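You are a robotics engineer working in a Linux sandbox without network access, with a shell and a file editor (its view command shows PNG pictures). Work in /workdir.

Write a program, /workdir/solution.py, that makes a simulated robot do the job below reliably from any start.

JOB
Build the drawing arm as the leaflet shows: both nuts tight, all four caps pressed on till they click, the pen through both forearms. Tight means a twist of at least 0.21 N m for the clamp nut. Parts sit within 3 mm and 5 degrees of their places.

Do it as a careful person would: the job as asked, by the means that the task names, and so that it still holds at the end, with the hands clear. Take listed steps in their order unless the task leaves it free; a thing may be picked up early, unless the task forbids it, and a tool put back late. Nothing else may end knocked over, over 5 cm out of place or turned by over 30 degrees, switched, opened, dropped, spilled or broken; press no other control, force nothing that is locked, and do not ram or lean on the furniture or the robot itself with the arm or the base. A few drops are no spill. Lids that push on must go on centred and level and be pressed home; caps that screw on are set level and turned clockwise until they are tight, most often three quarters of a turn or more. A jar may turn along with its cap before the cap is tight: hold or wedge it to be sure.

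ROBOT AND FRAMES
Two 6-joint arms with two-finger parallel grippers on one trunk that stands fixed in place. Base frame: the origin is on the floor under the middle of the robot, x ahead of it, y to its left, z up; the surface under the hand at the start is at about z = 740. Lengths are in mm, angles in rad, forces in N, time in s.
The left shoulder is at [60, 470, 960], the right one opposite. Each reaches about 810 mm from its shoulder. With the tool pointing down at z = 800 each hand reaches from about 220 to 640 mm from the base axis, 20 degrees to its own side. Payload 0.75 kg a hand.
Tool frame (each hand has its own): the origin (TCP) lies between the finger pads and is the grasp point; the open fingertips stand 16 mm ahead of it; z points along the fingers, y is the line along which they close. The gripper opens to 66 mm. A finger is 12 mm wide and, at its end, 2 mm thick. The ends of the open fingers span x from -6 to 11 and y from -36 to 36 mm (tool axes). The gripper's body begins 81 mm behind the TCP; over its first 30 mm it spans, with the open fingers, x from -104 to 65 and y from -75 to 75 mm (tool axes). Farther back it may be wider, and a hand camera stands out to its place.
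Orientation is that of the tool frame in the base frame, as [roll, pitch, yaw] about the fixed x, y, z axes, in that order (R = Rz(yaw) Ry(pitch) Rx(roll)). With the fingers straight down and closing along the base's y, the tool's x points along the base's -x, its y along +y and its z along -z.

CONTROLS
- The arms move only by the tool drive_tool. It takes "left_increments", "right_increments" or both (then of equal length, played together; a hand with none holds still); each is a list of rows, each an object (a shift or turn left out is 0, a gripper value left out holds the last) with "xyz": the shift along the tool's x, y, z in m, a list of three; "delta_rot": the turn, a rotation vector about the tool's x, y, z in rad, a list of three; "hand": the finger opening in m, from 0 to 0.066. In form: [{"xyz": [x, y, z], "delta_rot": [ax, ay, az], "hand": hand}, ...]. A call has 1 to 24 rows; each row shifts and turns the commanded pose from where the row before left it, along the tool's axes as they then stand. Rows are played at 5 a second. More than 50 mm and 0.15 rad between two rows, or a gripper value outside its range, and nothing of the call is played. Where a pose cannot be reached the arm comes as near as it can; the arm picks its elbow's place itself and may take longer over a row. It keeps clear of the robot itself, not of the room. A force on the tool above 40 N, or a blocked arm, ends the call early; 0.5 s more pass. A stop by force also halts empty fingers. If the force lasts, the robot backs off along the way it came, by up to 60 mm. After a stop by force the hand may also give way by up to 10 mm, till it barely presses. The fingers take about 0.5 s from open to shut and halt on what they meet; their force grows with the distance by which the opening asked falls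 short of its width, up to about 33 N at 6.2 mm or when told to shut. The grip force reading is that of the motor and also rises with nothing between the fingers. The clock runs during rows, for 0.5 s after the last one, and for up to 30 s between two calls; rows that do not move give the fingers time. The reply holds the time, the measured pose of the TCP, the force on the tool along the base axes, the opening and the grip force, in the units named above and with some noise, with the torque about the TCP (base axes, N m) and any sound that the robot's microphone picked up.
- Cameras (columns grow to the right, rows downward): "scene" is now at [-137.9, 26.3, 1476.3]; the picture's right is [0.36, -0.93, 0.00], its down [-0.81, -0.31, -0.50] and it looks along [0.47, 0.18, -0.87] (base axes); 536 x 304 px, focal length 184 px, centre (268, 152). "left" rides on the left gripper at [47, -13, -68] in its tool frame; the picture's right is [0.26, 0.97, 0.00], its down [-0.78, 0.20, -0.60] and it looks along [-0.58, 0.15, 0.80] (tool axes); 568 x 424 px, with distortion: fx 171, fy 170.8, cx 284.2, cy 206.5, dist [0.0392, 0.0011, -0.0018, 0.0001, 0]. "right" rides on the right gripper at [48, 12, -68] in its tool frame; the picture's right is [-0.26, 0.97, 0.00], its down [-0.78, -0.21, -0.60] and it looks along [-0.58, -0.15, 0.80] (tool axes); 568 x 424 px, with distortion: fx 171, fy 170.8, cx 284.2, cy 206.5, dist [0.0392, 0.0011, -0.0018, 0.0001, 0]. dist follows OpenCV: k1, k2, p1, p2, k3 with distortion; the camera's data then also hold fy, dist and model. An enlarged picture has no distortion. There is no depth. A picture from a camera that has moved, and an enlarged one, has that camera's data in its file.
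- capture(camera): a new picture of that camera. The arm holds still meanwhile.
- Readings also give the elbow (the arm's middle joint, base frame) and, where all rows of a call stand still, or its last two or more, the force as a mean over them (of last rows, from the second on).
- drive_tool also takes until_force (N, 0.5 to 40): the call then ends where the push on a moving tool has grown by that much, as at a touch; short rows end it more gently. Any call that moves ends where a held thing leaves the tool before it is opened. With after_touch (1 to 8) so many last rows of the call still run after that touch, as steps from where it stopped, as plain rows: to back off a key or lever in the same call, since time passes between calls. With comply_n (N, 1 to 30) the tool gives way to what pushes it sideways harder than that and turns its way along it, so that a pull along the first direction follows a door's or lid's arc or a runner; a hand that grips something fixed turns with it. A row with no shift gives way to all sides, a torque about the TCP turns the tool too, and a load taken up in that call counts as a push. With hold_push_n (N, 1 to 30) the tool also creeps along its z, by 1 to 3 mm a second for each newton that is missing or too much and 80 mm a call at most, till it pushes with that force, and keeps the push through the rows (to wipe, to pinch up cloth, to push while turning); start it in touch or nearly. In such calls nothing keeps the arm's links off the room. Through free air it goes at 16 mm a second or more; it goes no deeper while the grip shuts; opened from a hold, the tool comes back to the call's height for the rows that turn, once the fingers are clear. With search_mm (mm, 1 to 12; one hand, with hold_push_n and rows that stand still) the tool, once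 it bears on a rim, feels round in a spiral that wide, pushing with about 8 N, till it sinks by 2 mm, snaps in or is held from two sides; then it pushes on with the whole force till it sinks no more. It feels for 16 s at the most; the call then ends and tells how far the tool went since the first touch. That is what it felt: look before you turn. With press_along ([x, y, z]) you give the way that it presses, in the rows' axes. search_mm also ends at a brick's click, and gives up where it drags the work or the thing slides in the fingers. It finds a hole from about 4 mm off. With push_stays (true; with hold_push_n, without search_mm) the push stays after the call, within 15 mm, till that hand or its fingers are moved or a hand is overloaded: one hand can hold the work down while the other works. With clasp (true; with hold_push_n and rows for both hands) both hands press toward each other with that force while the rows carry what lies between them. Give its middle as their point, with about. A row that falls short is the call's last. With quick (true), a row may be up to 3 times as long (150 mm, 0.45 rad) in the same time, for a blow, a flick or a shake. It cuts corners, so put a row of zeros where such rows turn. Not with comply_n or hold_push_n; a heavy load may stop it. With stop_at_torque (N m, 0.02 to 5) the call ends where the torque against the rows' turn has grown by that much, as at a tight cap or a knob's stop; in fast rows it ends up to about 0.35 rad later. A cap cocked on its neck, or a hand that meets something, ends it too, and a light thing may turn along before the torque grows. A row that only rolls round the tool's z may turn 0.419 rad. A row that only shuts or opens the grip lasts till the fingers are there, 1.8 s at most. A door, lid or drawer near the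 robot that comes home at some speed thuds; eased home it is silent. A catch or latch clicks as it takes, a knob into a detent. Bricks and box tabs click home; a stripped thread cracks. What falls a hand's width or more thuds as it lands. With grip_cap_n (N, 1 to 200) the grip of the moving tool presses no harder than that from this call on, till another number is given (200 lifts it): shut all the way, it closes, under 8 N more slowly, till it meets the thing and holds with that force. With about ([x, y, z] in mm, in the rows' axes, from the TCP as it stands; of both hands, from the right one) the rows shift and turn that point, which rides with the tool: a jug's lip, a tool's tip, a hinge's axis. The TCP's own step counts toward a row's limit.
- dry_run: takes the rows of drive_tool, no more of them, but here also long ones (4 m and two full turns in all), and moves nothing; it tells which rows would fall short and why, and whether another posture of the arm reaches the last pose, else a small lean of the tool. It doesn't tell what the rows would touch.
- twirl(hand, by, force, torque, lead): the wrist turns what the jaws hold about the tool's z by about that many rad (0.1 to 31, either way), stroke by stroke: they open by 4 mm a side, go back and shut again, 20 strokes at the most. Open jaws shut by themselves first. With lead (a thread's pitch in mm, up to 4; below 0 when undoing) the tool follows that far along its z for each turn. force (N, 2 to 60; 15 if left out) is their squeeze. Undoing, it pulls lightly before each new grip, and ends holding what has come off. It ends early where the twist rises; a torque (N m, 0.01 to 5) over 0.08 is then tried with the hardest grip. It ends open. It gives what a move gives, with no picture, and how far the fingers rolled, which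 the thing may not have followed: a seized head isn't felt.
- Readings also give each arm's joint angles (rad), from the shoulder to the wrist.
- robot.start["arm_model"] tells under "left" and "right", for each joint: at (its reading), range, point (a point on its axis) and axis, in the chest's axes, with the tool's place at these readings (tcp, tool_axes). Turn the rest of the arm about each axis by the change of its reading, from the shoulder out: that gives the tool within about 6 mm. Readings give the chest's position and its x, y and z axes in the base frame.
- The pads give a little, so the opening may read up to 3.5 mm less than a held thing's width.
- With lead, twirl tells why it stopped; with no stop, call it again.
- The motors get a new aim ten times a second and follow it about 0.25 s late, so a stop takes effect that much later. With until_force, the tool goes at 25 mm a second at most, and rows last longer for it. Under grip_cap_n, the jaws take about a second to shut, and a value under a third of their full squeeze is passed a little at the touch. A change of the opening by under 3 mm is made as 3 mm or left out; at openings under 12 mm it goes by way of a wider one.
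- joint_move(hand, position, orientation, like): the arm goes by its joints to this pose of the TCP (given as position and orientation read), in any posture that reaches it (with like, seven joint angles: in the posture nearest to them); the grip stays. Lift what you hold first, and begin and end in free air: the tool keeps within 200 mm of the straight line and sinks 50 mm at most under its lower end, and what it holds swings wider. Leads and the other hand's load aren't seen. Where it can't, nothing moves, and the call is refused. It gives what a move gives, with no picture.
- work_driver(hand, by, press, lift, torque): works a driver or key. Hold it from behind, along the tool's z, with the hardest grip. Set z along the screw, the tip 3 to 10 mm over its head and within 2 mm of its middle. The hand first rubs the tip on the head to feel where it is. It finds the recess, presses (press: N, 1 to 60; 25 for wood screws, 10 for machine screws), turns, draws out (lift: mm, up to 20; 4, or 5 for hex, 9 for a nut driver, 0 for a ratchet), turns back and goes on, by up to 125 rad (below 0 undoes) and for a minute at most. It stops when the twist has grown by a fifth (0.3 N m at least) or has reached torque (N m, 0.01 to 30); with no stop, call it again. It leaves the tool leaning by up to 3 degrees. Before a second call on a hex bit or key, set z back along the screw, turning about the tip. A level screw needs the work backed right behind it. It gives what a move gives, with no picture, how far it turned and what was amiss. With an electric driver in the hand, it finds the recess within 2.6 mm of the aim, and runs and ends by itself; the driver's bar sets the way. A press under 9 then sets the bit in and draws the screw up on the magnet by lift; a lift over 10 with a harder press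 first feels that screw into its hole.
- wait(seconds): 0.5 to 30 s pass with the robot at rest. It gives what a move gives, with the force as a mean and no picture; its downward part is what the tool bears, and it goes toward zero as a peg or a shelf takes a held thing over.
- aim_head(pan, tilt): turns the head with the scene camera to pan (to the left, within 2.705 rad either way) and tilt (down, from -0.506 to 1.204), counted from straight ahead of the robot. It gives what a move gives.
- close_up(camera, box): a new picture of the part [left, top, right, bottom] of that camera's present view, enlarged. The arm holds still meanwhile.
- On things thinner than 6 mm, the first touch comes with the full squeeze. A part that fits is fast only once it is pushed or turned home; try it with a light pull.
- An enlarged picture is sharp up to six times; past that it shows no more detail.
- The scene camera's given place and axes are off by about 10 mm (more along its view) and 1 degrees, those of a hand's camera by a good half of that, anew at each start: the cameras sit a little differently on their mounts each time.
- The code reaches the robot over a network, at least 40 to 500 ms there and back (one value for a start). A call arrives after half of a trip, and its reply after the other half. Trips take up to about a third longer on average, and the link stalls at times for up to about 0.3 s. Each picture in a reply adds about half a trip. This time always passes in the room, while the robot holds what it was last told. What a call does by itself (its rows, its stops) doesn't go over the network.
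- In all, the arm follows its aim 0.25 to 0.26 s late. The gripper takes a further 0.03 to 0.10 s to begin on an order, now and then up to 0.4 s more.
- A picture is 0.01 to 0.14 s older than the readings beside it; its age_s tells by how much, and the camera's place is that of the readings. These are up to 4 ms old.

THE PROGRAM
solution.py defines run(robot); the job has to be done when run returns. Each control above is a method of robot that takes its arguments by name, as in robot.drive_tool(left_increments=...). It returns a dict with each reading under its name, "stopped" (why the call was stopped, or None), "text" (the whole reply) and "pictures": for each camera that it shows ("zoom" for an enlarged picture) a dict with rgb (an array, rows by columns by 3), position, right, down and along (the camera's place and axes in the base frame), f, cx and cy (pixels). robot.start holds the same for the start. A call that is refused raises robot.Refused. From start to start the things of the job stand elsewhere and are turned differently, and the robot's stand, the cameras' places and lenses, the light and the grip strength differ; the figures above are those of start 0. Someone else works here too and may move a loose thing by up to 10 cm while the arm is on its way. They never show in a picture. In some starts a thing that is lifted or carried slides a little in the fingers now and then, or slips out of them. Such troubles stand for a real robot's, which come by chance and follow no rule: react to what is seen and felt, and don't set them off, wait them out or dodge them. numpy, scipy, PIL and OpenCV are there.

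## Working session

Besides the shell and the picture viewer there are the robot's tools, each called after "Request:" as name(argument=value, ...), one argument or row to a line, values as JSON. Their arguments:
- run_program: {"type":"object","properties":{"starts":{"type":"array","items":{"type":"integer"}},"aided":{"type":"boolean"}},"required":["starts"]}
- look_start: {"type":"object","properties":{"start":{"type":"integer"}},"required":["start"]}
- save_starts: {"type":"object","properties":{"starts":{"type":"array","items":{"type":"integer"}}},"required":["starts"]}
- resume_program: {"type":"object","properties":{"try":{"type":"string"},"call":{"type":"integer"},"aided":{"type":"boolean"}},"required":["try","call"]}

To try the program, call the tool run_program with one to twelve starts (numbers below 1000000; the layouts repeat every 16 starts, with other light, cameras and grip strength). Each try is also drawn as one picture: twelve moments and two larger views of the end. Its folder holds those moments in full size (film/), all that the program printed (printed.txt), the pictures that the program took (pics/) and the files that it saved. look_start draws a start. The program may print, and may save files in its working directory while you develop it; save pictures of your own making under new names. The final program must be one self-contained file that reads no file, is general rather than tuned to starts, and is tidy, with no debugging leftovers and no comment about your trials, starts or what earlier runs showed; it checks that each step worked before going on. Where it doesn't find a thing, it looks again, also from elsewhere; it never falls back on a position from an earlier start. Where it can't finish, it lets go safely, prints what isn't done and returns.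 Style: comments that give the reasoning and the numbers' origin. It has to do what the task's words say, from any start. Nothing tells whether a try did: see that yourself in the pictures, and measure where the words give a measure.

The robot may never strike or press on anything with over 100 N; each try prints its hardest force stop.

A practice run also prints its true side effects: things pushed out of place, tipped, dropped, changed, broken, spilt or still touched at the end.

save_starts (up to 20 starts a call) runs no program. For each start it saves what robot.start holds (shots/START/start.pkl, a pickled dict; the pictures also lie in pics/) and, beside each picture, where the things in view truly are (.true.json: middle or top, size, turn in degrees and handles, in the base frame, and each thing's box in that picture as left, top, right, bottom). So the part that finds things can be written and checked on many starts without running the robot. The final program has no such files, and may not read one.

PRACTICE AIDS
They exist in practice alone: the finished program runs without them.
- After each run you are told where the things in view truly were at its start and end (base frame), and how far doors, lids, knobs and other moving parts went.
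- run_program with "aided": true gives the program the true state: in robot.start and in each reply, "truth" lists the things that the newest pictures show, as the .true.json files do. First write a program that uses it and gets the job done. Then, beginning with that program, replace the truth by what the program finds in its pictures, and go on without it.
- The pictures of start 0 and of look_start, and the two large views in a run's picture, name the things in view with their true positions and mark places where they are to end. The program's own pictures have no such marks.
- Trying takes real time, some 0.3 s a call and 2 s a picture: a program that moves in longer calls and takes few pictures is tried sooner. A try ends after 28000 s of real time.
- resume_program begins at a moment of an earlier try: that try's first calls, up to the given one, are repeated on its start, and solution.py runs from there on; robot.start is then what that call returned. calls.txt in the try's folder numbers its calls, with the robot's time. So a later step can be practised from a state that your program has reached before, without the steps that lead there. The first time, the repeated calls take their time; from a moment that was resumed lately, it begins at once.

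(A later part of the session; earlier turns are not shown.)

```bash
cd /workdir && cat src/f_world.py src/g_plan.py
```

```text
# ----------------------------------------------------------------------------------------------
# The world: where everything is believed to be, and how parts are found in pictures.
# ----------------------------------------------------------------------------------------------

class Part:
    def __init__(self, kind, pose):
        self.kind, self.shape, self.pose = kind, kind.shape, pose
        self.seated = False

    @property
    def middle(self):
        return at(self.pose, self.kind.middle)


class World:
    def __init__(self, base):
        self.base, self.mat = base, base
        self.parts = []
        self.stands = {}  # for each kind that is kept on a stand, its pose there
        self.failed = []  # poses of a hand at which something went wrong
        self.refuted = []  # (kind, place) where a closer look found no such part

    def loose(self):
        return [part for part in self.parts if not part.seated]

    def move_base(self, pose):
        for part in self.parts:
            if part.seated:
                part.pose = pose @ inv(self.base) @ part.pose
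        self.base = pose

    def level(self, points, margin=0.0):
        """The height of the table, the mat, the base's plate or the slate on it under each point."""
        x, y, _ = at(inv(self.mat), points).T
        (x0, y0, _), (x1, y1, _) = MAT_SHAPE.corners.min(0) - margin, MAT_SHAPE.corners.max(0) + margin
        heights = np.where((x > x0) & (x < x1) & (y > y0) & (y < y1), MAT, TABLE)
        decks = [(self.base, (117.5, 100), 10)] + [(part.pose, (55, 28), 16) for part in self.parts if part.seated and part.kind is SLATE]
        for pose, half, height in decks:
            heights = np.where((np.abs(at(inv(pose), points)[..., :2]) < np.array(half) + margin).all(-1), MAT + height, heights)
        return heights

    def in_bounds(self, point):
        """Whether a point is on the table and before the leaflet, whose drawings have the parts' colours."""
        x, y, _ = at(inv(self.mat), point)
        return -265 < x < 188 and -640 < y < 560

    def oddness(self, kind, pose):
        """What to take off the likeness of an unusual pose: not upright, in the part's stand, or in the air beside it."""
        odd = 0.04 * (tilt_of(pose) > 0.5)
        if kind in self.stands:
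            stand = self.stands[kind]
            if tilt_of(pose) < 0.1 and abs(pose[2, 3] - stand[2, 3]) < 3.5:
                odd += 0.08 * (norm(at(pose, kind.middle) - at(stand, kind.middle)) > (6 if kind is PEN else kind.radius / 2))
            else:
                odd += 0.08 * kind.stand[1].holds(at(inv(stand) @ pose, kind.shape.edges[:, :3]), -0.5)
        return odd

    def solids(self, *without):
        return ([(BASE, self.base)] + [(kind.stand[1], pose) for kind, pose in self.stands.items()]
                + [(part.shape, part.pose) for part in self.parts if part not in without])

    def blockers(self, point, *without):
        """What may hide things near a point."""
        return [(shape, pose, -0.3) for shape, pose in self.solids(*without)
                if np.linalg.norm(at(pose, shape.corners)[:, :2] - point[:2], axis=1).min() < 120]


def mat_gain(view, base):
    """What brings this camera's colours to the standard ones, from the mat on both sides of the base."""
    pixel = view.project(at(base, [(x, k * y, 0) for x in range(-150, 151, 15) for y in (112, 125) for k in (1, -1)]))
    pixel = pixel[view.inside(pixel)]
    return MAT_COLOUR / view.sample(pixel[None])[0]


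def likeness(view, kind, pose, blockers):
    """How well a pose explains a picture, up to 1: edges where they should be, and the paint inside them only."""
    _, pixel, normal, outline = edge_samples(view, kind.shape, pose, blockers)
    scale = view.f / max(at(inv(view.pose) @ pose, kind.middle)[2], 20)
    aside = max(2.0, scale) * normal
    for shape, shape_pose, _ in [(kind.shape, pose, 0), *view.blockers]:
        outline &= ~view.shows(pixel + aside, shape, shape_pose)
    if outline.sum() < 10:
        return 0.0
    place, strength = edge_candidates(view, pixel, normal, 4)
    edges = np.average(((strength > 0.05) & (np.abs(place) < max(1.0, 0.3 * scale))).any(1), weights=1 + outline)
    mask = view.painted(*kind.paints).astype(np.float32)
    inner, outer = (view.sample((pixel + k * aside)[None, outline], mask).mean() for k in (-1, 1))
    score = 0.6 * edges + 0.25 * inner + 0.15 * (1 - outer)
    for paint, points in kind.marks:
        points, eye = np.array(points, float), view.pose[:3, 3]
        shown = ~kind.shape.hides(points, at(inv(pose), eye), -6) & view.inside(view.project(at(pose, points)))
        for other, other_pose, margin in [*view.blockers, *blockers]:
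            shown &= ~other.hides(at(inv(other_pose) @ pose, points), at(inv(other_pose), eye), margin)
        if shown.any():
            share = view.sample(view.project(at(pose, points[None, shown])), view.painted(paint).astype(np.float32)).mean()
            score -= max(0.2 - share, 0)
    return float(score)


def refine(views, kind, pose, blockers, lift=1.0, lean=0.01, reaches=(8, 4, 3)):
    """Fits a part that rests; lift (mm) and lean (rad) are the doubts of its height and its tilt."""
    pivot = frame(at(pose, kind.middle))
    offset = inv(pivot) @ pose
    pivot, _, _ = fit([(view, kind.shape, offset, blockers) for view in views], pivot, (8, 8, lift, lean, lean, 0.2), reaches)
    return pivot @ offset


def patches(view, world, kind):
    """The patches of a kind's paint that could be one of its parts by their size: (pixel, point of the part there)."""
    found = []
    for paint, points in kind.marks or [(kind.paints[0], [kind.middle])]:
        point, masks = np.mean(points, 0), [view.painted(paint)]
        middle = view.on_level(view.size / 2, MAT)
        scale = view.f / np.clip(at(inv(view.pose), middle)[2], 100, 900)  # px a mm, roughly
        if paint in (WHITE, GREY):
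            # The table is nearly white too: keep what is brighter than its surroundings.
            value = view.hsv[..., 2]
            masks.append(masks[0] & (value > 1.08 * cv2.blur(value, (int(2.6 * kind.radius * scale),) * 2)))
        least = 15 if len(kind.marks) > 1 else 3 * kind.radius  # mm2
        for mask in masks:
            mask = cv2.morphologyEx(mask, cv2.MORPH_OPEN, np.ones((max(3, int(1.5 * scale) | 1),) * 2))
            _, _, stats, pixels = cv2.connectedComponentsWithStats(mask)
            for (_, _, width, height, area), pixel in zip(stats[1:], pixels[1:]):
                if (area > least * scale ** 2 and max(width, height) < 3.2 * kind.radius * scale
                        and world.in_bounds(view.on_level(pixel, MAT + max(point[2], 5)))
                        and all(norm(pixel - other) > 4 * scale for other, _ in found)):
                    found.append((pixel, point))
    return found


def guesses(view, world, kind, pixel, point):
    """Every way that a part may lie with that point behind a pixel. At first the long parts are on their stands."""
    poses, shelved = [], kind.stand and not world.parts
    for rest in kind.rests[:1] if shelved else kind.rests:
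        upright = abs(rest[2, 2]) > 0.99
        height = at(kind.lying(rest, 0, 0, 0, 0), point)[2]
        levels = {float(world.level(view.on_level(pixel, level + height))) for level in (TABLE, MAT, MAT + 10)}
        if kind.stand and rest is UPRIGHT:
            on_stand = MAT + kind.stand[0] + kind.shape.corners[:, 2].min()
            levels = {on_stand} if shelved else levels | {on_stand}
        for level, yaw in itertools.product(levels, np.arange(0, 2 * np.pi / (kind.fold if upright else 1), np.pi / 12)):
            pose = kind.lying(rest, 0, 0, level, yaw)
            poses.append(frame(view.on_level(pixel, level + height) - at(pose, point)) @ pose)
    # A part that lies over the mat's edge leans down toward the table.
    spot, compass = view.on_level(pixel, MAT + 10), np.array([X, Y, -X, -Y]) @ world.mat[:3, :3].T
    slope = np.minimum(world.level(spot + kind.radius * compass), MAT) @ compass
    if norm(slope) > 1 and not shelved:
        lean = turn(0.28 * cross(unit(slope), Z))
        poses += [frame(at(pose, point)) @ lean @ frame(-at(pose, point)) @ pose for pose in poses]
    return poses


def recognise(view, world, kind, poses, without=()):
    """The best of some guesses at a part's pose, fitted to a picture: (likeness, pose)."""
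    blockers = world.blockers(at(poses[0], kind.middle), *without)
    slid = [slide(view, kind.shape, pose, 5 + 0.3 * kind.radius, blockers) for pose in poses]
    found, tried = [], []
    for _, pose in sorted(slid, key=score_of, reverse=True):
        # The best two guesses for each way of lying and each height are worth a fit.
        if sum(norm(pose[2] / [1, 1, 1, 40] - other) < 0.1 for other in tried) < 2:
            tried.append(pose[2] / [1, 1, 1, 40])
            pose = refine([view], kind, pose, blockers)
            found.append((likeness(view, kind, pose, blockers) - world.oddness(kind, pose), pose))
    score, pose = max(found, key=score_of)
    if 0.5 < score < 0.8 or score > 0.5 and np.ptp(world.level(at(pose, kind.shape.corners), 4)) > 0:
        # Over an edge, or on something else, it may lean by any angle.
        pose = refine([view], kind, pose, blockers, 3, 0.2, (12, 8, 4, 3))
        found.append((likeness(view, kind, pose, blockers) - world.oddness(kind, pose) - 0.04, pose))
    return max(found, key=score_of)


def find_parts(view, world):
    """The loose parts in a picture of the whole mat, as many of each kind as are still to be built in."""
    seated, parts = [part for part in world.parts if part.seated], []

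    def claimed(pixel, others):
        return any(cv2.pointPolygonTest(cv2.convexHull(view.project(at(part.pose, part.shape.corners)).astype(np.float32)),
                                        tuple(pixel), True) > -2 for part in others)

    def rank(found):
        return found[0] - 0.2 * sum(kind is found[1].kind and norm(place - found[1].middle) < 10 for kind, place in world.refuted)

    # Most parts have stayed where they were, and what was known of those is kept.
    known = []
    for part in world.loose():
        score, pose = recognise(view, world, part.kind, [part.pose], [part])
        if norm(at(pose, part.kind.middle) - part.middle) < 5:
            known.append((score + 0.08, part))
    sure = [found[1] for found in known if rank(found) > 0.85]
    # The kinds with a plain paint of their own come first, so that their patches need not be tried for the others.
    for kind in (UPPER_ARM, FOOTED, PLAIN, ELBOW_CAP, SHAFT_CAP, PEN, NUT, SLATE, BAR, SERVO, RING):
        wanted = kind.count - sum(part.kind is kind for part in seated)
        found = [(score, part) for score, part in known if part.kind is kind]
        if sum(part.kind is kind for part in sure) < wanted:
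            unsure = [part for part in world.loose() if part not in sure]
            fits = [recognise(view, world, kind, guesses(view, world, kind, pixel, point), unsure)
                    for pixel, point in patches(view, world, kind) if not claimed(pixel, seated + parts + sure)]
            found += [(score, Part(kind, pose)) for score, pose in fits]
        for score, part in sorted(found, key=rank, reverse=True):
            least = 0.7 if kind in (NUT, SHAFT_CAP) else 0.55  # the servos' band and the pen share their paints
            twin = claimed(view.project(part.middle), [other for other in parts if other.kind is kind or part not in sure])
            if wanted and score > least and not twin:
                part.score = score
                parts.append(part)
                wanted -= 1
    return parts
# ----------------------------------------------------------------------------------------------
# Planning. The hand comes straight down on everything, so a map of heights tells where it fits.
# ----------------------------------------------------------------------------------------------

MOST_LEAN = rad(53)  # of the hand from the vertical


class Terrain:
    """The height of what stands on the table, in cells of 1 mm."""

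    CORNER = np.array([100.0, -800.0])

    def __init__(self, world, *without):
        self.heights, self.grown = np.full((1500, 760), TABLE, np.float32), {}
        self.failed = world.failed
        pieces = [at(pose, piece) for shape, pose in [(MAT_SHAPE, world.mat)] + world.solids(*without)
                  for piece in shape.pieces]
        pieces.append(at(world.mat, LEAFLET))
        for piece in sorted(pieces, key=lambda piece: piece[:, 2].max()):
            outline = cv2.convexHull(np.round((piece[:, :2] - self.CORNER) * 8).astype(np.int32))
            cv2.fillConvexPoly(self.heights, outline, float(piece[:, 2].max()), shift=3)

    def under(self, points, margin):
        """The greatest height within a margin of each point."""
        if margin not in self.grown:
            self.grown[margin] = cv2.dilate(self.heights, cv2.getStructuringElement(cv2.MORPH_ELLIPSE, (2 * margin + 1,) * 2))
        u, v = np.clip(np.round(points[:, :2] - self.CORNER).astype(int), 0, [759, 1499]).T
        return self.grown[margin][v, u]

    def room(self, points, margin):
        return float((points[:, 2] - self.under(points, margin)).min())

    def misgivings(self, tool, width):
        """The cost of a narrow place for the fingers, and of a pose like one that has failed before."""
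        narrow = self.room(at(tool, finger_points(round(width))), 5) < 0
        return 0.5 * narrow + sum(norm(gap(tool, other) / [25, 25, 25, 0.4, 0.4, 0.4]) < 1 for other in self.failed)

    def opening_for(self, tool, width):
        """The widest useful opening with which the hand fits round something here, or None."""
        if self.room(at(tool, PALM_POINTS), 7) > 4 and self.room(at(tool, finger_points(round(width))), 1) > 0.9:
            for spare in (16, 11, 7):
                opening = min(round(width + spare), 66)
                if self.room(at(tool, finger_points(opening)), 2) > 0.9:
                    return opening
        return None


@functools.lru_cache(None)
def finger_points(opening):
    return fingers_shape(opening).edges[:, :3]


Grasp = collections.namedtuple('Grasp', 'tool middle width cost')  # tool and middle in the part's frame
Stance = collections.namedtuple('Stance', 'cost tool opening pose')  # the hand's pose, and the part's with it
Move = collections.namedtuple('Move', 'cost arm grasp take put final', defaults=[True])  # final: to the part's seat


@functools.lru_cache(None)
def grasps_of(kind):
    """Every way to hold a part: at each of its grips, from all round the line of closing, more or less deep."""
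    found, points = [], kind.shape.edges[:, :3]
    for (middle, line, width, cost), angle, back in itertools.product(kind.grips, np.arange(72) * np.pi / 36, (0, 1.6, 3.2)):
        approach = turn(line * angle)[:3, :3] @ -Z
        for closing in (line, -line):
            axes = np.array([cross(closing, approach), closing, approach]).T
            # A nut is held on the axis that the hand turns about, and as upright as can be.
            tool = frame(middle - axes @ (PAD * [kind is not NUT, 1, 1] + [0, 0, back]), axes)
            local = at(inv(tool), points)
            if not fingers_shape(round(width + 1.4)).holds(local, 0) and not PALM.holds(local, 4):
                found.append(Grasp(tool, np.array(middle, float), width, cost + 0.12 * back + 6 * (kind is NUT) * abs(wrap(angle))))
    return found


def near_trunk(tool):
    """Whether the robot would hold the hand back from its own body; the bounds are from dry runs."""
    if tool[0, 3] > 420:
        return False
    x, _, z = at(tool, PALM_POINTS).T
    return bool((x < np.where(z < 838, 210, 176)).any())


def stance_cost(arm, tool):
    """How awkward a pose of the hand is, or infinity where it is out of reach."""
    lean = math.acos(min(-tool[2, 2], 1))
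    if lean > MOST_LEAN or abs(tool[2, 1]) > 0.3:
        return np.inf
    strain = arm.strain(tool)
    if strain >= 1 or near_trunk(tool):
        return np.inf
    # The camera measures best across its line of sight, so that line should be steep.
    slant = math.acos(-unit(tool[:3, :3] @ (PAD - arm.mount[:3, 3]))[2])
    return 0.7 * strain ** 2 + 0.7 * lean ** 2 + max(slant - 0.5, 0) ** 2 + 2 * abs(tool[2, 1])


def options(arm, grasp, poses):
    costs = ((stance_cost(arm, pose @ grasp.tool), pose) for pose in poses)
    return sorted((option for option in costs if option[0] < np.inf), key=lambda option: option[0])


def best_stance(terrain, grasp, choices):
    """The cheapest of the options at which the hand fits; room to open wide is worth something."""
    best = None
    for cost, pose in choices:
        if best and cost >= best.cost:
            break
        opening = terrain.opening_for(pose @ grasp.tool, grasp.width)
        if opening:
            cost += 0.04 * (min(grasp.width + 16, 66) - opening) + terrain.misgivings(pose @ grasp.tool, grasp.width)
            if not best or cost < best.cost:
                best = Stance(cost, pose @ grasp.tool, opening, pose)
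    return best


def plan_move(arms, terrain, kind, starts, goals):
    """The cheapest way for one hand to carry a part from one of these poses to one of those, or None."""
    starts, goals = ([pose @ alike for pose in poses for alike in kind.alike] for poses in (starts, goals))
    ups = [np.unique(np.round([pose[2, :3] for pose in poses], 2), axis=0) for poses in (starts, goals)]
    candidates = []
    for grasp in grasps_of(kind):
        if all((-up @ grasp.tool[:3, 2]).max() > math.cos(MOST_LEAN) for up in ups):
            for arm in arms:
                takes = options(arm, grasp, starts)
                puts = takes and options(arm, grasp, goals)
                if puts:
                    candidates.append((grasp.cost + takes[0][0] + puts[0][0], arm, grasp, takes, puts))
    best = None
    for least, arm, grasp, takes, puts in sorted(candidates, key=lambda candidate: candidate[0]):
        if best and least >= best.cost:
            break
        take = best_stance(terrain, grasp, takes)
        put = take and best_stance(terrain, grasp, puts)
        if put and (not best or grasp.cost + take.cost + put.cost < best.cost):
            best = Move(grasp.cost + take.cost + put.cost, arm, grasp, take, put)
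    return best


def plan_carry(arms, terrain, part, goals):
    """A move for a part as it lies. At the arm's full reach a long part is taken askew; it rolls square in the grip."""
    move = plan_move(arms, terrain, part.kind, [part.pose], goals)
    if move is None and part.kind.fold < 24:
        axis = frame([0, 0, part.kind.grips[0][0][2]])
        rolled = [part.pose @ axis @ turn(X * roll) @ inv(axis) for roll in (-0.22, -0.16, -0.1, 0.1, 0.16, 0.22)]
        move = plan_move(arms, terrain, part.kind, rolled, goals)
    return move


def free_spots(arms, world, terrain, part, keep_out, reach):
    """Level places with so many mm of room all round, the handiest for both arms first."""
    grid = np.array([(x, y, 0.0) for x in range(265, 600, 15) for y in range(-405, 406, 15)])
    grid[:, 2] = world.level(grid)
    rim = [world.level(grid + reach * turn(Z * k * np.pi / 4)[:3, 0]) == grid[:, 2] for k in range(8)]
    safe = [world.in_bounds(spot - 50 * X) for spot in grid]  # well back from the table's edge
    grid = grid[np.all(rim, 0) & safe & (grid[:, 2] <= MAT + 10) & (terrain.under(grid, reach) < grid[:, 2] + 1) & ~keep_out(grid, reach)]
    far = np.max([np.linalg.norm(grid - arm.chain.shoulder, axis=1) for arm in arms], 0)
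    spots = []
    for spot in grid[np.argsort(far + 0.3 * np.linalg.norm(grid - part.middle, axis=1))]:
        if all(norm(spot - other) > 50 for other in spots):
            spots.append(spot)
    return spots[:12]


def nowhere(points, margin):
    return np.zeros(len(points), bool)


def plan_stopover(arms, world, part, seats, keep_out=nowhere):
    """A move that puts a part down more upright, or where a hand can take it on to its seat: (cost of both, move)."""
    kind, terrain, best = part.kind, Terrain(world, part), (np.inf, None)
    spots = free_spots(arms, world, terrain, part, keep_out, min(int(kind.radius) + 16, 34))

    def lies_free(pose):
        points = at(pose, kind.shape.edges[::3, :3])
        level = world.level(points, 4)
        return np.ptp(np.r_[level, world.level(points, -4)]) == 0 and terrain.under(points, 8).max() < level[0] + 1 and not keep_out(points, 8).any()

    # One grip turns a part by a quarter turn at most, so one that is upside down goes onto its side first.
    for rest in [UPRIGHT] if tilt_of(part.pose) < 2.2 else [rest for rest in kind.rests if abs(rest[2, 2]) < 0.1]:
        yaws = np.arange(0, 2 * np.pi / (kind.fold if rest is UPRIGHT else 1), np.pi / 6)
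        places = filter(None, (list(filter(lies_free, (kind.lying(rest, *spot, yaw) for yaw in yaws))) for spot in spots))
        if kind in STAND_DEPTH and rest is UPRIGHT:
            places = [[world.stands[kind] @ turn(Z * yaw) for yaw in yaws if abs(wrap(yaw)) < 0.6]] if kind in world.stands else []
        for count, poses in enumerate(places):
            if count >= 2 and best[0] < 8 or count >= 5:
                break
            for pose in poses:
                onward = plan_move(arms, terrain, kind, [pose], seats) if rest is UPRIGHT and seats else None
                cost = onward.cost if onward else 8.0
                move = plan_carry(arms, terrain, part, [pose]) if cost < best[0] else None
                if move and cost + move.cost < best[0]:
                    best = cost + move.cost, move
    return best
```

```bash
cd /workdir && cat src/b_vision.py t/dbg.py t/main1.py && cat mock.py
```

```text
# ----------------------------------------------------------------------------------------------
# Pictures, and fitting shapes to the edges in them.
# ----------------------------------------------------------------------------------------------

class View:
    """One enlarged (so undistorted) picture with its camera's pose."""

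    def __init__(self, picture, gain=1.0):
        self.rgb, self.gain = picture['rgb'], gain
        self.f, self.centre = picture['f'], np.array([picture['cx'], picture['cy']])
        self.size = np.array(self.rgb.shape[1::-1])
        self.pose = camera_pose(picture)
        self.smooth = cv2.GaussianBlur(self.rgb.astype(np.float32), (0, 0), 0.8)
        self.blockers = []  # (shape, pose, margin) of what rides with the camera
        self.responses = {}

    def pixels(self, points):
        """Pixel places of points given in the camera's frame."""
        return self.centre + self.f * points[..., :2] / np.maximum(points[..., 2:], 1.0)

    def project(self, points):
        return self.pixels(at(inv(self.pose), points))

    def rays(self, pixel):
        pixel = np.asarray(pixel, float)
        return np.concatenate([(pixel - self.centre) / self.f, np.ones_like(pixel[..., :1])], -1) @ self.pose[:3, :3].T

    def shows(self, pixel, shape, pose):
        """Which pixels look at a shape."""
        eye = self.pose[:3, 3]
        return shape.hides(at(inv(pose), eye + 3000 * self.rays(pixel)), at(inv(pose), eye), 0)

    def on_level(self, pixel, height):
        """Where the rays through these pixels meet a level plane."""
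        way = self.rays(pixel)
        return self.pose[:3, 3] + way * (height - self.pose[2, 3]) / way[..., 2:]

    def inside(self, pixel, margin=3):
        return ((pixel > margin) & (pixel < self.size - 1 - margin)).all(-1)

    def sample(self, pixel, image=None):
        pixel = pixel.astype(np.float32)
        return cv2.remap(self.smooth if image is None else image, pixel[..., 0], pixel[..., 1],
                         cv2.INTER_LINEAR, borderMode=cv2.BORDER_REPLICATE)

    def hsv(self):
        return cv2.cvtColor((self.smooth * self.gain / 255).astype(np.float32), cv2.COLOR_RGB2HSV)

    def painted(self, *paints):
        """Which pixels show one of these paints."""
        if paints not in self.responses:
            hue, saturation, value = np.moveaxis(self.hsv, 2, 0)
            self.responses[paints] = np.any([((hue - h0) % 360 <= h1 - h0) & (saturation >= s0) & (saturation <= s1)
                                             & (value >= v0) & (value <= v1)
                                             for h0, h1, s0, s1, v0, v1 in paints], 0).astype(np.uint8)
        return self.responses[paints]


def camera_pose(picture):
    axes = np.array([picture['right'], picture['down'], picture['along']]).T
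    return frame(picture['position'], Rotation.from_matrix(axes).as_matrix())


def edge_samples(view, shape, pose, blockers=()):
    """Visible edge samples: points in the shape's frame, pixels, outward pixel normals, outline flags."""
    to_camera = inv(view.pose) @ pose
    point, tangent, outline = shape.seen_edges(inv(to_camera)[:3, 3])
    seen = at(to_camera, point)
    pixel = view.pixels(seen)
    along = view.pixels(at(to_camera, point + 0.1 * tangent)) - pixel
    # An edge that points nearly at the camera is too short in the picture to be measured.
    keep = view.inside(pixel) & (seen[:, 2] > 10) & (np.linalg.norm(along, axis=1) > 0.025 * view.f / seen[:, 2])
    for other, other_pose, margin in [*view.blockers, *blockers]:
        index = np.flatnonzero(keep)
        keep[index] = ~other.hides(at(inv(other_pose) @ pose, point[index]),
                                   at(inv(other_pose), view.pose[:3, 3]), margin)
    normal = unit(along[:, ::-1] * [-1, 1])
    return point[keep], pixel[keep], normal[keep], outline[keep]


def edge_candidates(view, pixel, normal, reach):
    """The four clearest colour steps along each normal: their offsets (px) and strengths (0 to 1)."""
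    offsets = np.arange(-reach - 2, reach + 3, 1.0)
    line = pixel[:, None] + offsets[:, None] * normal[:, None]
    side = normal[:, None, ::-1] * [1, -1]
    colour = sum(view.sample(line + k * side) for k in (-1.5, 0, 1.5)) / 3
    step = np.linalg.norm(colour[:, 2:] - colour[:, :-2], axis=2)
    # Steps in a dark place are smaller, so they are measured against the brightness there.
    contrast = step / (colour[:, 1:-1].mean(2) + 40)
    a, b, c = step[:, :-2], step[:, 1:-1], step[:, 2:]
    peak = (b > a) & (b >= c)
    strength = np.where(peak, contrast[:, 1:-1], 0)
    place = offsets[2:-2] + 0.5 * (a - c) / np.minimum(a - 2 * b + c, -1e-6)
    best = np.argsort(-strength, axis=1)[:, :4]
    strength = np.take_along_axis(strength, best, 1)
    return np.take_along_axis(place, best, 1), np.clip((strength - 0.03) / 0.15, 0, 1)


def fit(sights, pose, spread, reaches=(8, 4, 3), prior=None):
    """Refines the pose of a rigid group so that its edges lie on the pictures' edges.

    sights: (view, shape, the shape's pose in the group, blockers) for each shape and picture.
    spread: the doubt of the prior pose along and about the group's axes (mm, rad).
    Returns the pose, the share of the edge samples that found an edge within about a pixel, and
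    the information (inverse covariance) of the pose in the group's axes.
    """
    prior = pose if prior is None else prior
    stiffness = np.diag(1 / np.square(np.maximum(spread, 1e-5)))
    share, hessian = 0.0, stiffness
    for reach in reaches:
        matches = []
        for view, shape, offset, blockers in sights:
            point, pixel, normal, _ = edge_samples(view, shape, pose @ offset, blockers)
            if len(point):
                matches.append((view, at(offset, point), pixel, normal) + edge_candidates(view, pixel, normal, reach))
        if not matches:
            return pose, 0.0, stiffness
        for width in np.geomspace(max(reach / 2, 1.0), max(reach / 5, 0.6), 5):
            hessian, gradient = stiffness.copy(), stiffness @ twist(inv(pose) @ prior)
            hits = []
            for view, point, pixel, normal, place, strength in matches:
                to_camera = inv(view.pose) @ pose
                seen = at(to_camera, point)
                miss = place - ((view.pixels(seen) - pixel) * normal).sum(1, keepdims=True)
                weight = strength * np.exp(-0.5 * (miss / width) ** 2)
                hits.append(((strength > 0.05) & (np.abs(miss) < 1.3)).any(1))
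                weight /= weight.sum(1, keepdims=True) + 0.15
                slope = np.c_[normal, -(normal * seen[:, :2]).sum(1) / seen[:, 2]] * view.f / seen[:, 2:]
                slope = slope @ to_camera[:3, :3]
                jacobian = np.c_[slope, np.cross(point, slope)]
                # Neighbouring samples share their errors, so each counts as if good to 2 px only.
                hessian += jacobian.T @ (jacobian * weight.sum(1, keepdims=True)) / (2 * max(width, 1)) ** 2
                gradient += jacobian.T @ (weight * miss).sum(1) / (2 * max(width, 1)) ** 2
            pose = pose @ untwist(np.linalg.solve(hessian, gradient))
            share = float(np.concatenate(hits).mean())
    return pose, share, hessian


def edge_maps(view, step):
    """For eight directions, how clear an edge of that direction lies at or next to each pixel (0 to 1)."""
    if step not in view.responses:
        small = cv2.resize(view.smooth, None, fx=1 / step, fy=1 / step, interpolation=cv2.INTER_AREA)
        across, down = (cv2.Sobel(small, -1, *order) / 4 for order in ((1, 0), (0, 1)))
        maps = []
        for angle in np.arange(8) * np.pi / 8:
            c, s = math.cos(angle), math.sin(angle)
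            response = np.linalg.norm(c * across + s * down, axis=2) - np.linalg.norm(c * down - s * across, axis=2)
            response = cv2.dilate(np.clip(response / (small.mean(2) + 40) / 0.2, 0, 1), np.ones((3, 3)))
            maps.append(np.pad(cv2.GaussianBlur(response, (0, 0), 1.2), 64))
        view.responses[step] = maps
    return view.responses[step]


def slide(view, shape, pose, reach, blockers=(), level=True):
    """Shifts a shape across the picture, by up to reach mm, to where it lies best on edges: (score, pose).

    It keeps its height, or with level false its distance from the camera.
    """
    _, pixel, normal, _ = edge_samples(view, shape, pose, blockers)
    if len(pixel) < 10:
        return 0.0, pose
    depth = at(inv(view.pose) @ pose, shape.corners.mean(0))[2]
    step = 1 if np.ptp(pixel, axis=0).max() < 60 else 2
    n = int(np.clip(reach * view.f / depth / step, 1, 60))
    maps, every = edge_maps(view, step), len(pixel) // 300 + 1
    sector = np.round(np.arctan2(normal[:, 1], normal[:, 0]) * 8 / np.pi).astype(int) % 8
    corner = np.round((pixel + 0.5) / step - 0.5).astype(int) + 64 - n
    score = np.mean([maps[k][v:v + 2 * n + 1, u:u + 2 * n + 1] for k, (u, v) in zip(sector[::every], corner[::every])], 0)
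    v, u = np.unravel_index(score.argmax(), score.shape)
    move = view.pose[:3, :2] @ [u - n, v - n] * step * depth / view.f
    sight = unit(at(pose, shape.corners.mean(0)) + move - view.pose[:3, 3])
    if level and sight[2] < -0.2:
        move -= sight * move[2] / sight[2]
    return float(score.max()), frame(move) @ pose


def stitch(pictures):
    """One picture from enlarged ones that a camera took without moving."""
    f = min(picture['f'] for picture in pictures)
    spans = np.array([(np.array([[0, 0], p['rgb'].shape[1::-1]]) - [p['cx'], p['cy']]) * f / p['f'] for p in pictures])
    centre, size = -spans[:, 0].min(0), (spans[:, 1].max(0) - spans[:, 0].min(0)).astype(int)
    rgb = np.zeros((size[1], size[0], 3), np.uint8)
    for p in pictures:
        scale = f / p['f']
        warp = np.c_[scale * np.eye(2), centre - scale * np.array([p['cx'], p['cy']])]
        cv2.warpAffine(p['rgb'], warp, tuple(size), rgb, borderMode=cv2.BORDER_TRANSPARENT)
    return {**pictures[0], 'rgb': rgb, 'f': f, 'cx': centre[0], 'cy': centre[1]}
import pickle, time, sys, os, traceback
np.set_printoptions(suppress=True,linewidth=200,precision=2)
def tw(p): return twist(p)*[1,1,1,57.3,57.3,57.3]
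_call=Link.call
T0=time.time(); LIMIT=[1300,45]; OWN=[0]; CALLS=[0]; NOTES=[0]; LOGF=open('log.txt','w'); VERBOSE=[True]
def _counted(self,name,**a):
    CALLS[0]+=1; OWN[0]+=1
    if OWN[0]>LIMIT[0] or time.time()-T0>60*LIMIT[1]: raise SystemError('guard: out of calls or time')
    return _call(self,name,**a)
Link.call=_counted
def heard(r): return str(r.get('heard') or '')
def fmt(a):
    if isinstance(a,np.ndarray) and a.shape==(6,): a=a*[1,1,1,57.3,57.3,57.3]
    if isinstance(a,(np.ndarray,list)): return '['+' '.join(f'{x:.1f}' for x in np.ravel(a))+']'
    return f'{a:.2f}' if isinstance(a,float) else str(a)
def say(*a,loud=False):
    line=f'{CALLS[0]} '+' '.join(fmt(x) for x in a); LOGF.write(line+'\n'); LOGF.flush()
    if loud: print(line)
def note(tag,view,items,*a):
    NOTES[0]+=1; im=view.rgb[...,::-1].copy()
    for it in items:
        _,px,n,o=edge_samples(view,it[0],it[1],it[2] if len(it)>2 else ())
        for p,oo in zip(px,o): cv2.circle(im,(int(round(p[0])),int(round(p[1]))),0 if len(px)>500 else 1,(255,0,255) if oo else (0,0,255),-1)
    name=f'n{CALLS[0]:04d}_{tag}'; cv2.imwrite(name+'.jpg',cv2.rotate(im,cv2.ROTATE_180)); say(tag,*a)
class Fake:
    def __init__(s,start): s.start=start
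def checkpoint(b,name):
    w=b.world
    S=dict(start={k:v for k,v in b.start0.items()},reply={k:v for k,v in b.link.reply.items() if k!='pictures'},calls=CALLS[0],
      arms=[{**{k:getattr(a,k) for k in('foot','mount','zero','lag','aim','gain')},'load':a.load and (w.parts.index(a.load[0]),a.load[1])} for a in b.arms],
      bench={k:getattr(b,k) for k in('lens','eye','gain')},busy=b.busy and b.busy.side,base=w.base,mat=w.mat,
      parts=[(p.kind.name,p.pose,p.seated) for p in w.parts],stands=[(k.name,p) for k,p in w.stands.items()],
      done=b.done,steps=[(s.part and w.parts.index(s.part),0) for s in b.steps])
    pickle.dump(S,open(f'ck_{CALLS[0]}.pkl','wb')); say('CHECKPOINT',name,'t',round(b.link.reply['clock']),'cpu',round(time.process_time()))
def restore(robot,path):
    S=pickle.load(open(path,'rb')); b=Builder(Fake(S['start'])); b.link.robot=robot; b.start0=S['start']
    b.link.reply={**S['start'],**S['reply'],**(robot.start if robot else {})}; CALLS[0]=S['calls']; K={k.name:k for k in KINDS}
    w=b.world=World(S['base']); w.mat=S['mat']
    for n,p,s in S['parts']: w.parts.append(Part(K[n],p)); w.parts[-1].seated=s
    w.stands={K[n]:p for n,p in S['stands']}
    for a,d in zip(b.arms,S['arms']):
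        for k,v in d.items(): setattr(a,k,v)
        if a.load: a.load=(w.parts[a.load[0]],a.load[1])
        if S['busy']==a.side: b.busy=a
    for k,v in S['bench'].items(): setattr(b,k,v)
    for s,(i,d) in zip(b.steps,S['steps']): s.part=(None if i is None else w.parts[i])
    b.done=set(S.get('done',()))
    return b
def resumed(robot):
    import glob
    if robot.start['clock']>0:
        for f in sorted(glob.glob('/workdir/runs/*/ck_*.pkl'),key=os.path.getmtime)[::-1]:
            r=pickle.load(open(f,'rb'))['reply']
            if abs(r['clock']-robot.start['clock'])<3 and norm(np.array(r['left_position'])-robot.start['left_position'])<3 and norm(np.array(r['right_position'])-robot.start['right_position'])<3:
                print('restored',f,r['clock'],robot.start['clock']); return restore(robot,f)
        raise Exception('no checkpoint')
REC=[]
_play=Arm.play
def _recorded(self,aims,opening=None,**o):
    _play(self,aims,opening,**o); r=self.link.reply
    REC.append((CALLS[0],self.side,self.chain.inverse(self.aim),self.angles,r[self.side+'_contact_force'],r[self.side+'_moment'],r.get(self.side+'_mean force'),bool(self.load)))
Arm.play=_recorded
import atexit; atexit.register(lambda: pickle.dump(REC,open('rec.pkl','wb')))
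def run(robot):
    b=resumed(robot)
    try:
        if not b:
            b=Builder(robot); b.start0=dict(robot.start); b.set_up(); checkpoint(b,'set up')
        b.build()
        if b.undone(): b.recover()
        b.park()
    except Exception: traceback.print_exc(limit=-3,file=sys.stdout)
    print('next:',[t[0] for t in b.undone()][:1],'calls',CALLS[0],'cpu',round(time.process_time()),'min',round((time.time()-T0)/60),collections.Counter(b.link.sounds).most_common())
    pickle.dump(REC,open('rec.pkl','wb'))
# control flow + planning only: the beliefs are the truth, nothing touches
import sys,glob,os,time
os.makedirs('/tmp/mock',exist_ok=True); here='/workdir/'
for f in sorted(glob.glob(here+'src/*.py')): exec(compile(open(f).read(),f,'exec'))
os.chdir('/tmp/mock'); exec(open(here+'t/dbg.py').read()); LIMIT[0]=5000
def note(tag,view,items,*a): say(tag,*a)
def checkpoint(*a): pass
def fit(sights,pose,spread,reaches=0,prior=None): return pose,0.9,np.eye(6)
def slide(view,shape,pose,*a,**k): return 0.9,pose
def likeness(*a): return 0.9
def patches(*a): return []
def find_parts(view,world): return world.loose()
def stitch(p): return p[0]
b=restore(None,sys.argv[1] if os.path.isabs(sys.argv[1]) else here+sys.argv[1])
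class Mock:
    Refused=ValueError
    def __init__(s): s.aim={a.side:a.aim.copy() for a in b.arms}; s.r=dict(b.link.reply); s.width=None; s.start=b.start0
    def reply(s,**k):
        for side,p in s.aim.items():
            s.r[side+'_position']=p[:3,3].copy(); s.r[side+'_orientation']=Rotation.from_matrix(p[:3,:3]).as_euler('xyz')
        return {**s.r,'stopped':None,'text':'','heard':None,**k}
    def drive_tool(s,**k):
        side='left' if 'left_increments' in k else 'right'; assert len(k[side+'_increments'])<=24; out={}
        arm=b.arms[side=='right']
        for row in k[side+'_increments']:
            xyz,rot=np.array(row.get('xyz',[0,0,0])),np.array(row.get('delta_rot',[0,0,0]))
            assert norm(xyz)<=.05 and (norm(rot)<=.15 or norm(rot[:2])+norm(xyz)==0 and norm(rot)<=.419),row
            s.aim[side]=s.aim[side]@untwist(np.r_[xyz*1000,rot])
            if 'hand' in row: s.r[side+'_opening']=row['hand']*1000 or (s.width or 28)-1.2
        if 'stop_at_torque' in k:
            step=b.undone()[0][2]
            if step.part.pose[2,3]-b.seat(step)[2,3]<1.2: out['stopped']='torque'; s.aim[side]=s.aim[side]@turn(-rot*len(k[side+'_increments'])*(.9 if k['stop_at_torque']>.11 else 0))
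        if any(f.f_code.co_name=='press' for f,_ in traceback.walk_stack(None)): out['heard']='snap'
        return s.reply(**out)
    def joint_move(s,hand,position,orientation,like):
        s.aim[hand]=frame(position,Rotation.from_euler('xyz',orientation).as_matrix()); return s.reply()
    def close_up(s,camera,box):
        pose=b.eye if camera=='scene' else s.aim[camera]@b.arms[camera=='right'].given_mount
        return s.reply(pictures={'zoom':dict(rgb=np.zeros((42,56,3),np.uint8),f=30,cx=28,cy=21,position=pose[:3,3],right=pose[:3,0],down=pose[:3,1],along=pose[:3,2])})
m=b.link.robot=Mock()
for a in b.arms: a.lag[:]=0; a.USUAL_LAG=a.lag.copy()
_pick=Bench.pick
def pick(self,part,move): m.width=move.grasp.width; _pick(self,part,move); m.width=None
Bench.pick=pick
_guide=Bench.guide
def guide(self,arm,tool,aimed,home):
    r=_guide(self,arm,tool,aimed,home); arm.glide(shift(z=home)@tool); return r
Bench.guide=guide
if len(sys.argv)>2: exec(sys.argv[2])
t0=time.time(); b.build(); b.park()
print('next',[t[0] for t in b.undone()][:1],CALLS[0],round(time.time()-t0))
print(''.join(l[:95]+'\n' for l in open('log.txt').read().split('\n') if ' move ' in l or 'TASK' in l and 'fit' in l).replace('\n',' | ').replace('TASK fit the','\n'))
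```

```bash
cd /workdir && cat an34.py && python3 an34.py 2>&1 | head -70; ls runs | tail -8
```

```text
import pickle,sys,re,numpy as np
from dev import *
for run in sys.argv[1:]:
    b=ck_before(run,100); R={r[0]:r for r in pickle.load(open('runs/'+run+'/rec.pkl','rb'))}
    def push(c):
        _,side,aim,q,F,M,mean,load=R[c]; arm=b.arms[side=='right']; J=arm.chain.forward(q)[1]
        K=1/(J[2]**2/arm.STIFFNESS).sum()
        return (J[:3,1]@F+J[3:,1]@M*1000)/J[2,1],K
    out=''
    for l in open(f'runs/{run}/log.txt'):
        w=l.split(); c=int(w[0])
        if w[1]=='TASK': task=' '.join(w[4:])
        if w[1]=='hover':
            if out and n<9: print(out)
            hs=[push(k)[0] for k in range(c-2,c+1) if k in R]
            out=f'{c} {task[:14]:14} K{push(c)[1]:.1f} hov '+' '.join(f'{h:.1f}' for h in hs)+' |'; n=0
        if w[1] in('peck','sunk','wiggled'):
            z=float(re.search(r'\[(.*?)\]',l)[1].split()[2]); out+=f' {w[1][0]}{z:.0f}:{push(c)[0]:.1f}'; n+=1
    print(out)
023_start11
024_start11
025_start0
025_start11
025_start12
025_start2
025_start4
025_start7
```

```bash
cd /workdir && python3 an34.py 025_start11 025_start0 025_start12 025_start2 025_start7 2>&1 | cut -c1-190 | head -70
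```

```text
161 left servo     K0.4 hov -1.6 -0.2 -0.0 | p-2:1.4 s3:0.6 s-0:3.0
188 right servo    K0.5 hov 2.0 0.1 2.8 | p-0:7.2 p-4:2.7 s-0:1.6 s-0:11.2
214 slate          K0.7 hov 4.6 4.7 2.8 | p-0:8.6 p-0:5.5 p-0:6.0 p-0:9.8 p-3:4.5 s-0:9.0
242 clamp bar      K0.5 hov 1.4 1.5 2.7 | p-4:-0.7 s13:2.0 s4:-0.2 s-0:12.1
285 left nut       K0.6 hov 1.1 2.3 4.1 | p-5:4.8 s7:12.3
386 right nut      K0.5 hov 1.2 2.1 1.6 | p-0:2.6 p-1:8.1 p-2:3.8 p-3:2.7 s6:4.4
111 left servo     K0.5 hov 5.7 1.8 1.9 | p-1:9.5 p-5:1.9 s0:5.7 s-0:6.7
146 right servo    K0.5 hov 1.5 7.8 0.4 | p-6:3.2 s3:3.0 s2:3.3
192 slate          K0.7 hov 0.1 2.1 1.1 | p-4:2.3 s-1:9.0
221 clamp bar      K0.4 hov 4.0 2.2 1.6 | p-2:3.1 s14:3.7 s7:3.4 s1:1.2 s0:5.1
246 left nut       K0.6 hov -3.9 1.6 | p-7:2.6 s6:13.7
359 right nut      K0.5 hov 0.2 0.3 -0.5 | p-1:5.8 p-4:2.8 s7:12.6
519 left upper arm K0.6 hov -0.4 3.1 2.9 | p-2:2.8 p0:7.2 p-4:0.4 s14:1.6 s14:9.6 w7:9.9 s6:9.9 w4:10.3 s4:11.7 p0:2.8 p-0:2.2 p-1:2.9 p-5:2.2 s13:2.0 s9:2.9 s6:5.8 s5:4.6 w4:12.6 s4:13.8 w4
194 left servo     K0.5 hov 3.1 0.2 1.9 | p-5:0.9 s4:1.9 s1:2.4
309 left servo     K0.6 hov 3.2 3.2 2.8 | p-7:2.6 s0:6.2 s0:9.8
353 right servo    K0.5 hov 5.5 0.5 2.6 | p-3:1.5 s3:2.5 s0:4.5
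410 slate          K0.7 hov 2.7 -0.5 -1.7 | p-0:16.0 p-0:16.6 p-1:15.8 p-3:17.0 s1:17.9
460 clamp bar      K0.5 hov 5.1 8.9 11.6 | p-0:14.3 p-0:9.4 p-0:11.2 p-0:9.2 p-6:3.9 s8:3.2 s-0:6.2 s-0:12.6
489 left nut       K0.7 hov -3.4 2.3 2.9 | p-3:3.7 s7:9.0
606 right nut      K0.5 hov -2.5 0.3 -2.1 | p-2:3.8 p-1:3.3 p-1:2.5 p-1:2.9 p-3:1.1 s6:4.5
755 left upper arm K0.7 hov 0.9 3.3 3.7 | p-4:3.6 s14:9.2 s6:2.2 s1:4.7 s1:6.9
797 right upper ar K0.5 hov -0.0 2.9 1.9 | p-5:2.4 s14:9.4 s14:12.2 w3:9.1 s2:10.3 w-1:12.1
822 left shaft cap K0.7 hov 0.0 2.7 1.3 | p-0:4.0 p-2:3.4 s2:6.4
847 right shaft ca K0.5 hov -2.2 2.5 | p-5:6.2 s3:11.8
900 right ring     K0.6 hov -1.0 2.9 2.7 | p-4:3.3 s16:2.4 s8:3.0 s1:2.8 s-3:3.1
216 left servo     K0.5 hov 2.8 -1.3 1.6 | p-4:1.8 s2:2.2 s0:6.2
259 right servo    K0.5 hov 0.5 2.9 1.7 | p-4:2.7 s0:4.0 s0:7.3
290 slate          K0.7 hov 2.6 5.2 -1.1 | p-2:8.1 p-2:8.4 p-2:8.9 s2:9.0
326 slate          K0.7 hov -1.7 -0.9 -2.2 | p-0:9.3 p-3:2.6 s-0:5.9
582 left nut       K0.6 hov 1.0 10.1 5.1 | p-5:3.2 s8:10.4
105 left servo     K0.5 hov 0.8 1.3 2.0 | p-4:2.0 s1:4.9 s1:4.0
148 right servo    K0.5 hov 0.3 2.8 1.9 | p0:4.9 p0:6.0 p-0:9.7 p-3:2.0 s2:1.3 s0:4.3
368 slate          K0.7 hov 14.3 14.5 13.4 | p-3:16.0 s1:20.4
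395 slate          K0.7 hov -1.3 0.5 | p-4:0.9 s-0:3.4
424 clamp bar      K0.5 hov 3.2 2.7 3.3 | p-7:2.0 s9:1.9 s0:2.0 s-0:9.7
480 left nut       K0.6 hov 2.9 -1.8 2.1 | p-3:1.9 s7:10.1
611 right nut      K0.5 hov 8.0 3.1 2.6 | p-6:4.2 s7:2.3
818 left upper arm K0.7 hov 0.2 3.4 2.9 | p-6:1.6 s7:3.5 s1:7.7 s1:10.8
881 right upper ar K0.7 hov -0.5 -1.1 0.3 | p-4:0.6 s12:2.1 s5:4.1 s0:6.3 s-0:9.5
927 left shaft cap K0.6 hov 6.7 5.6 2.0 | p-3:3.1 s3:2.7
963 right shaft ca K0.7 hov 6.6 1.4 5.8 | p-1:15.5 p-0:8.7 p-1:10.1 p-1:11.0 p-1:15.7 p-7:2.2 s1:9.3
1000 right ring     K0.8 hov 0.7 1.6 2.2 | p-3:3.8 s18:3.7 s12:2.7 s5:3.6 s-0:4.9 s-3:3.0
1025 footed forearm K0.8 hov -1.9 2.8 | p-3:2.1 s18:2.5 s12:3.7 s6:3.6 s-0:4.4 s-1:7.0
1061 left ring      K0.5 hov 7.7 5.3 4.8 | p-5:5.5 s8:8.7 s7:10.3 s7:12.0 w-0:12.1 s-1:11.6
```

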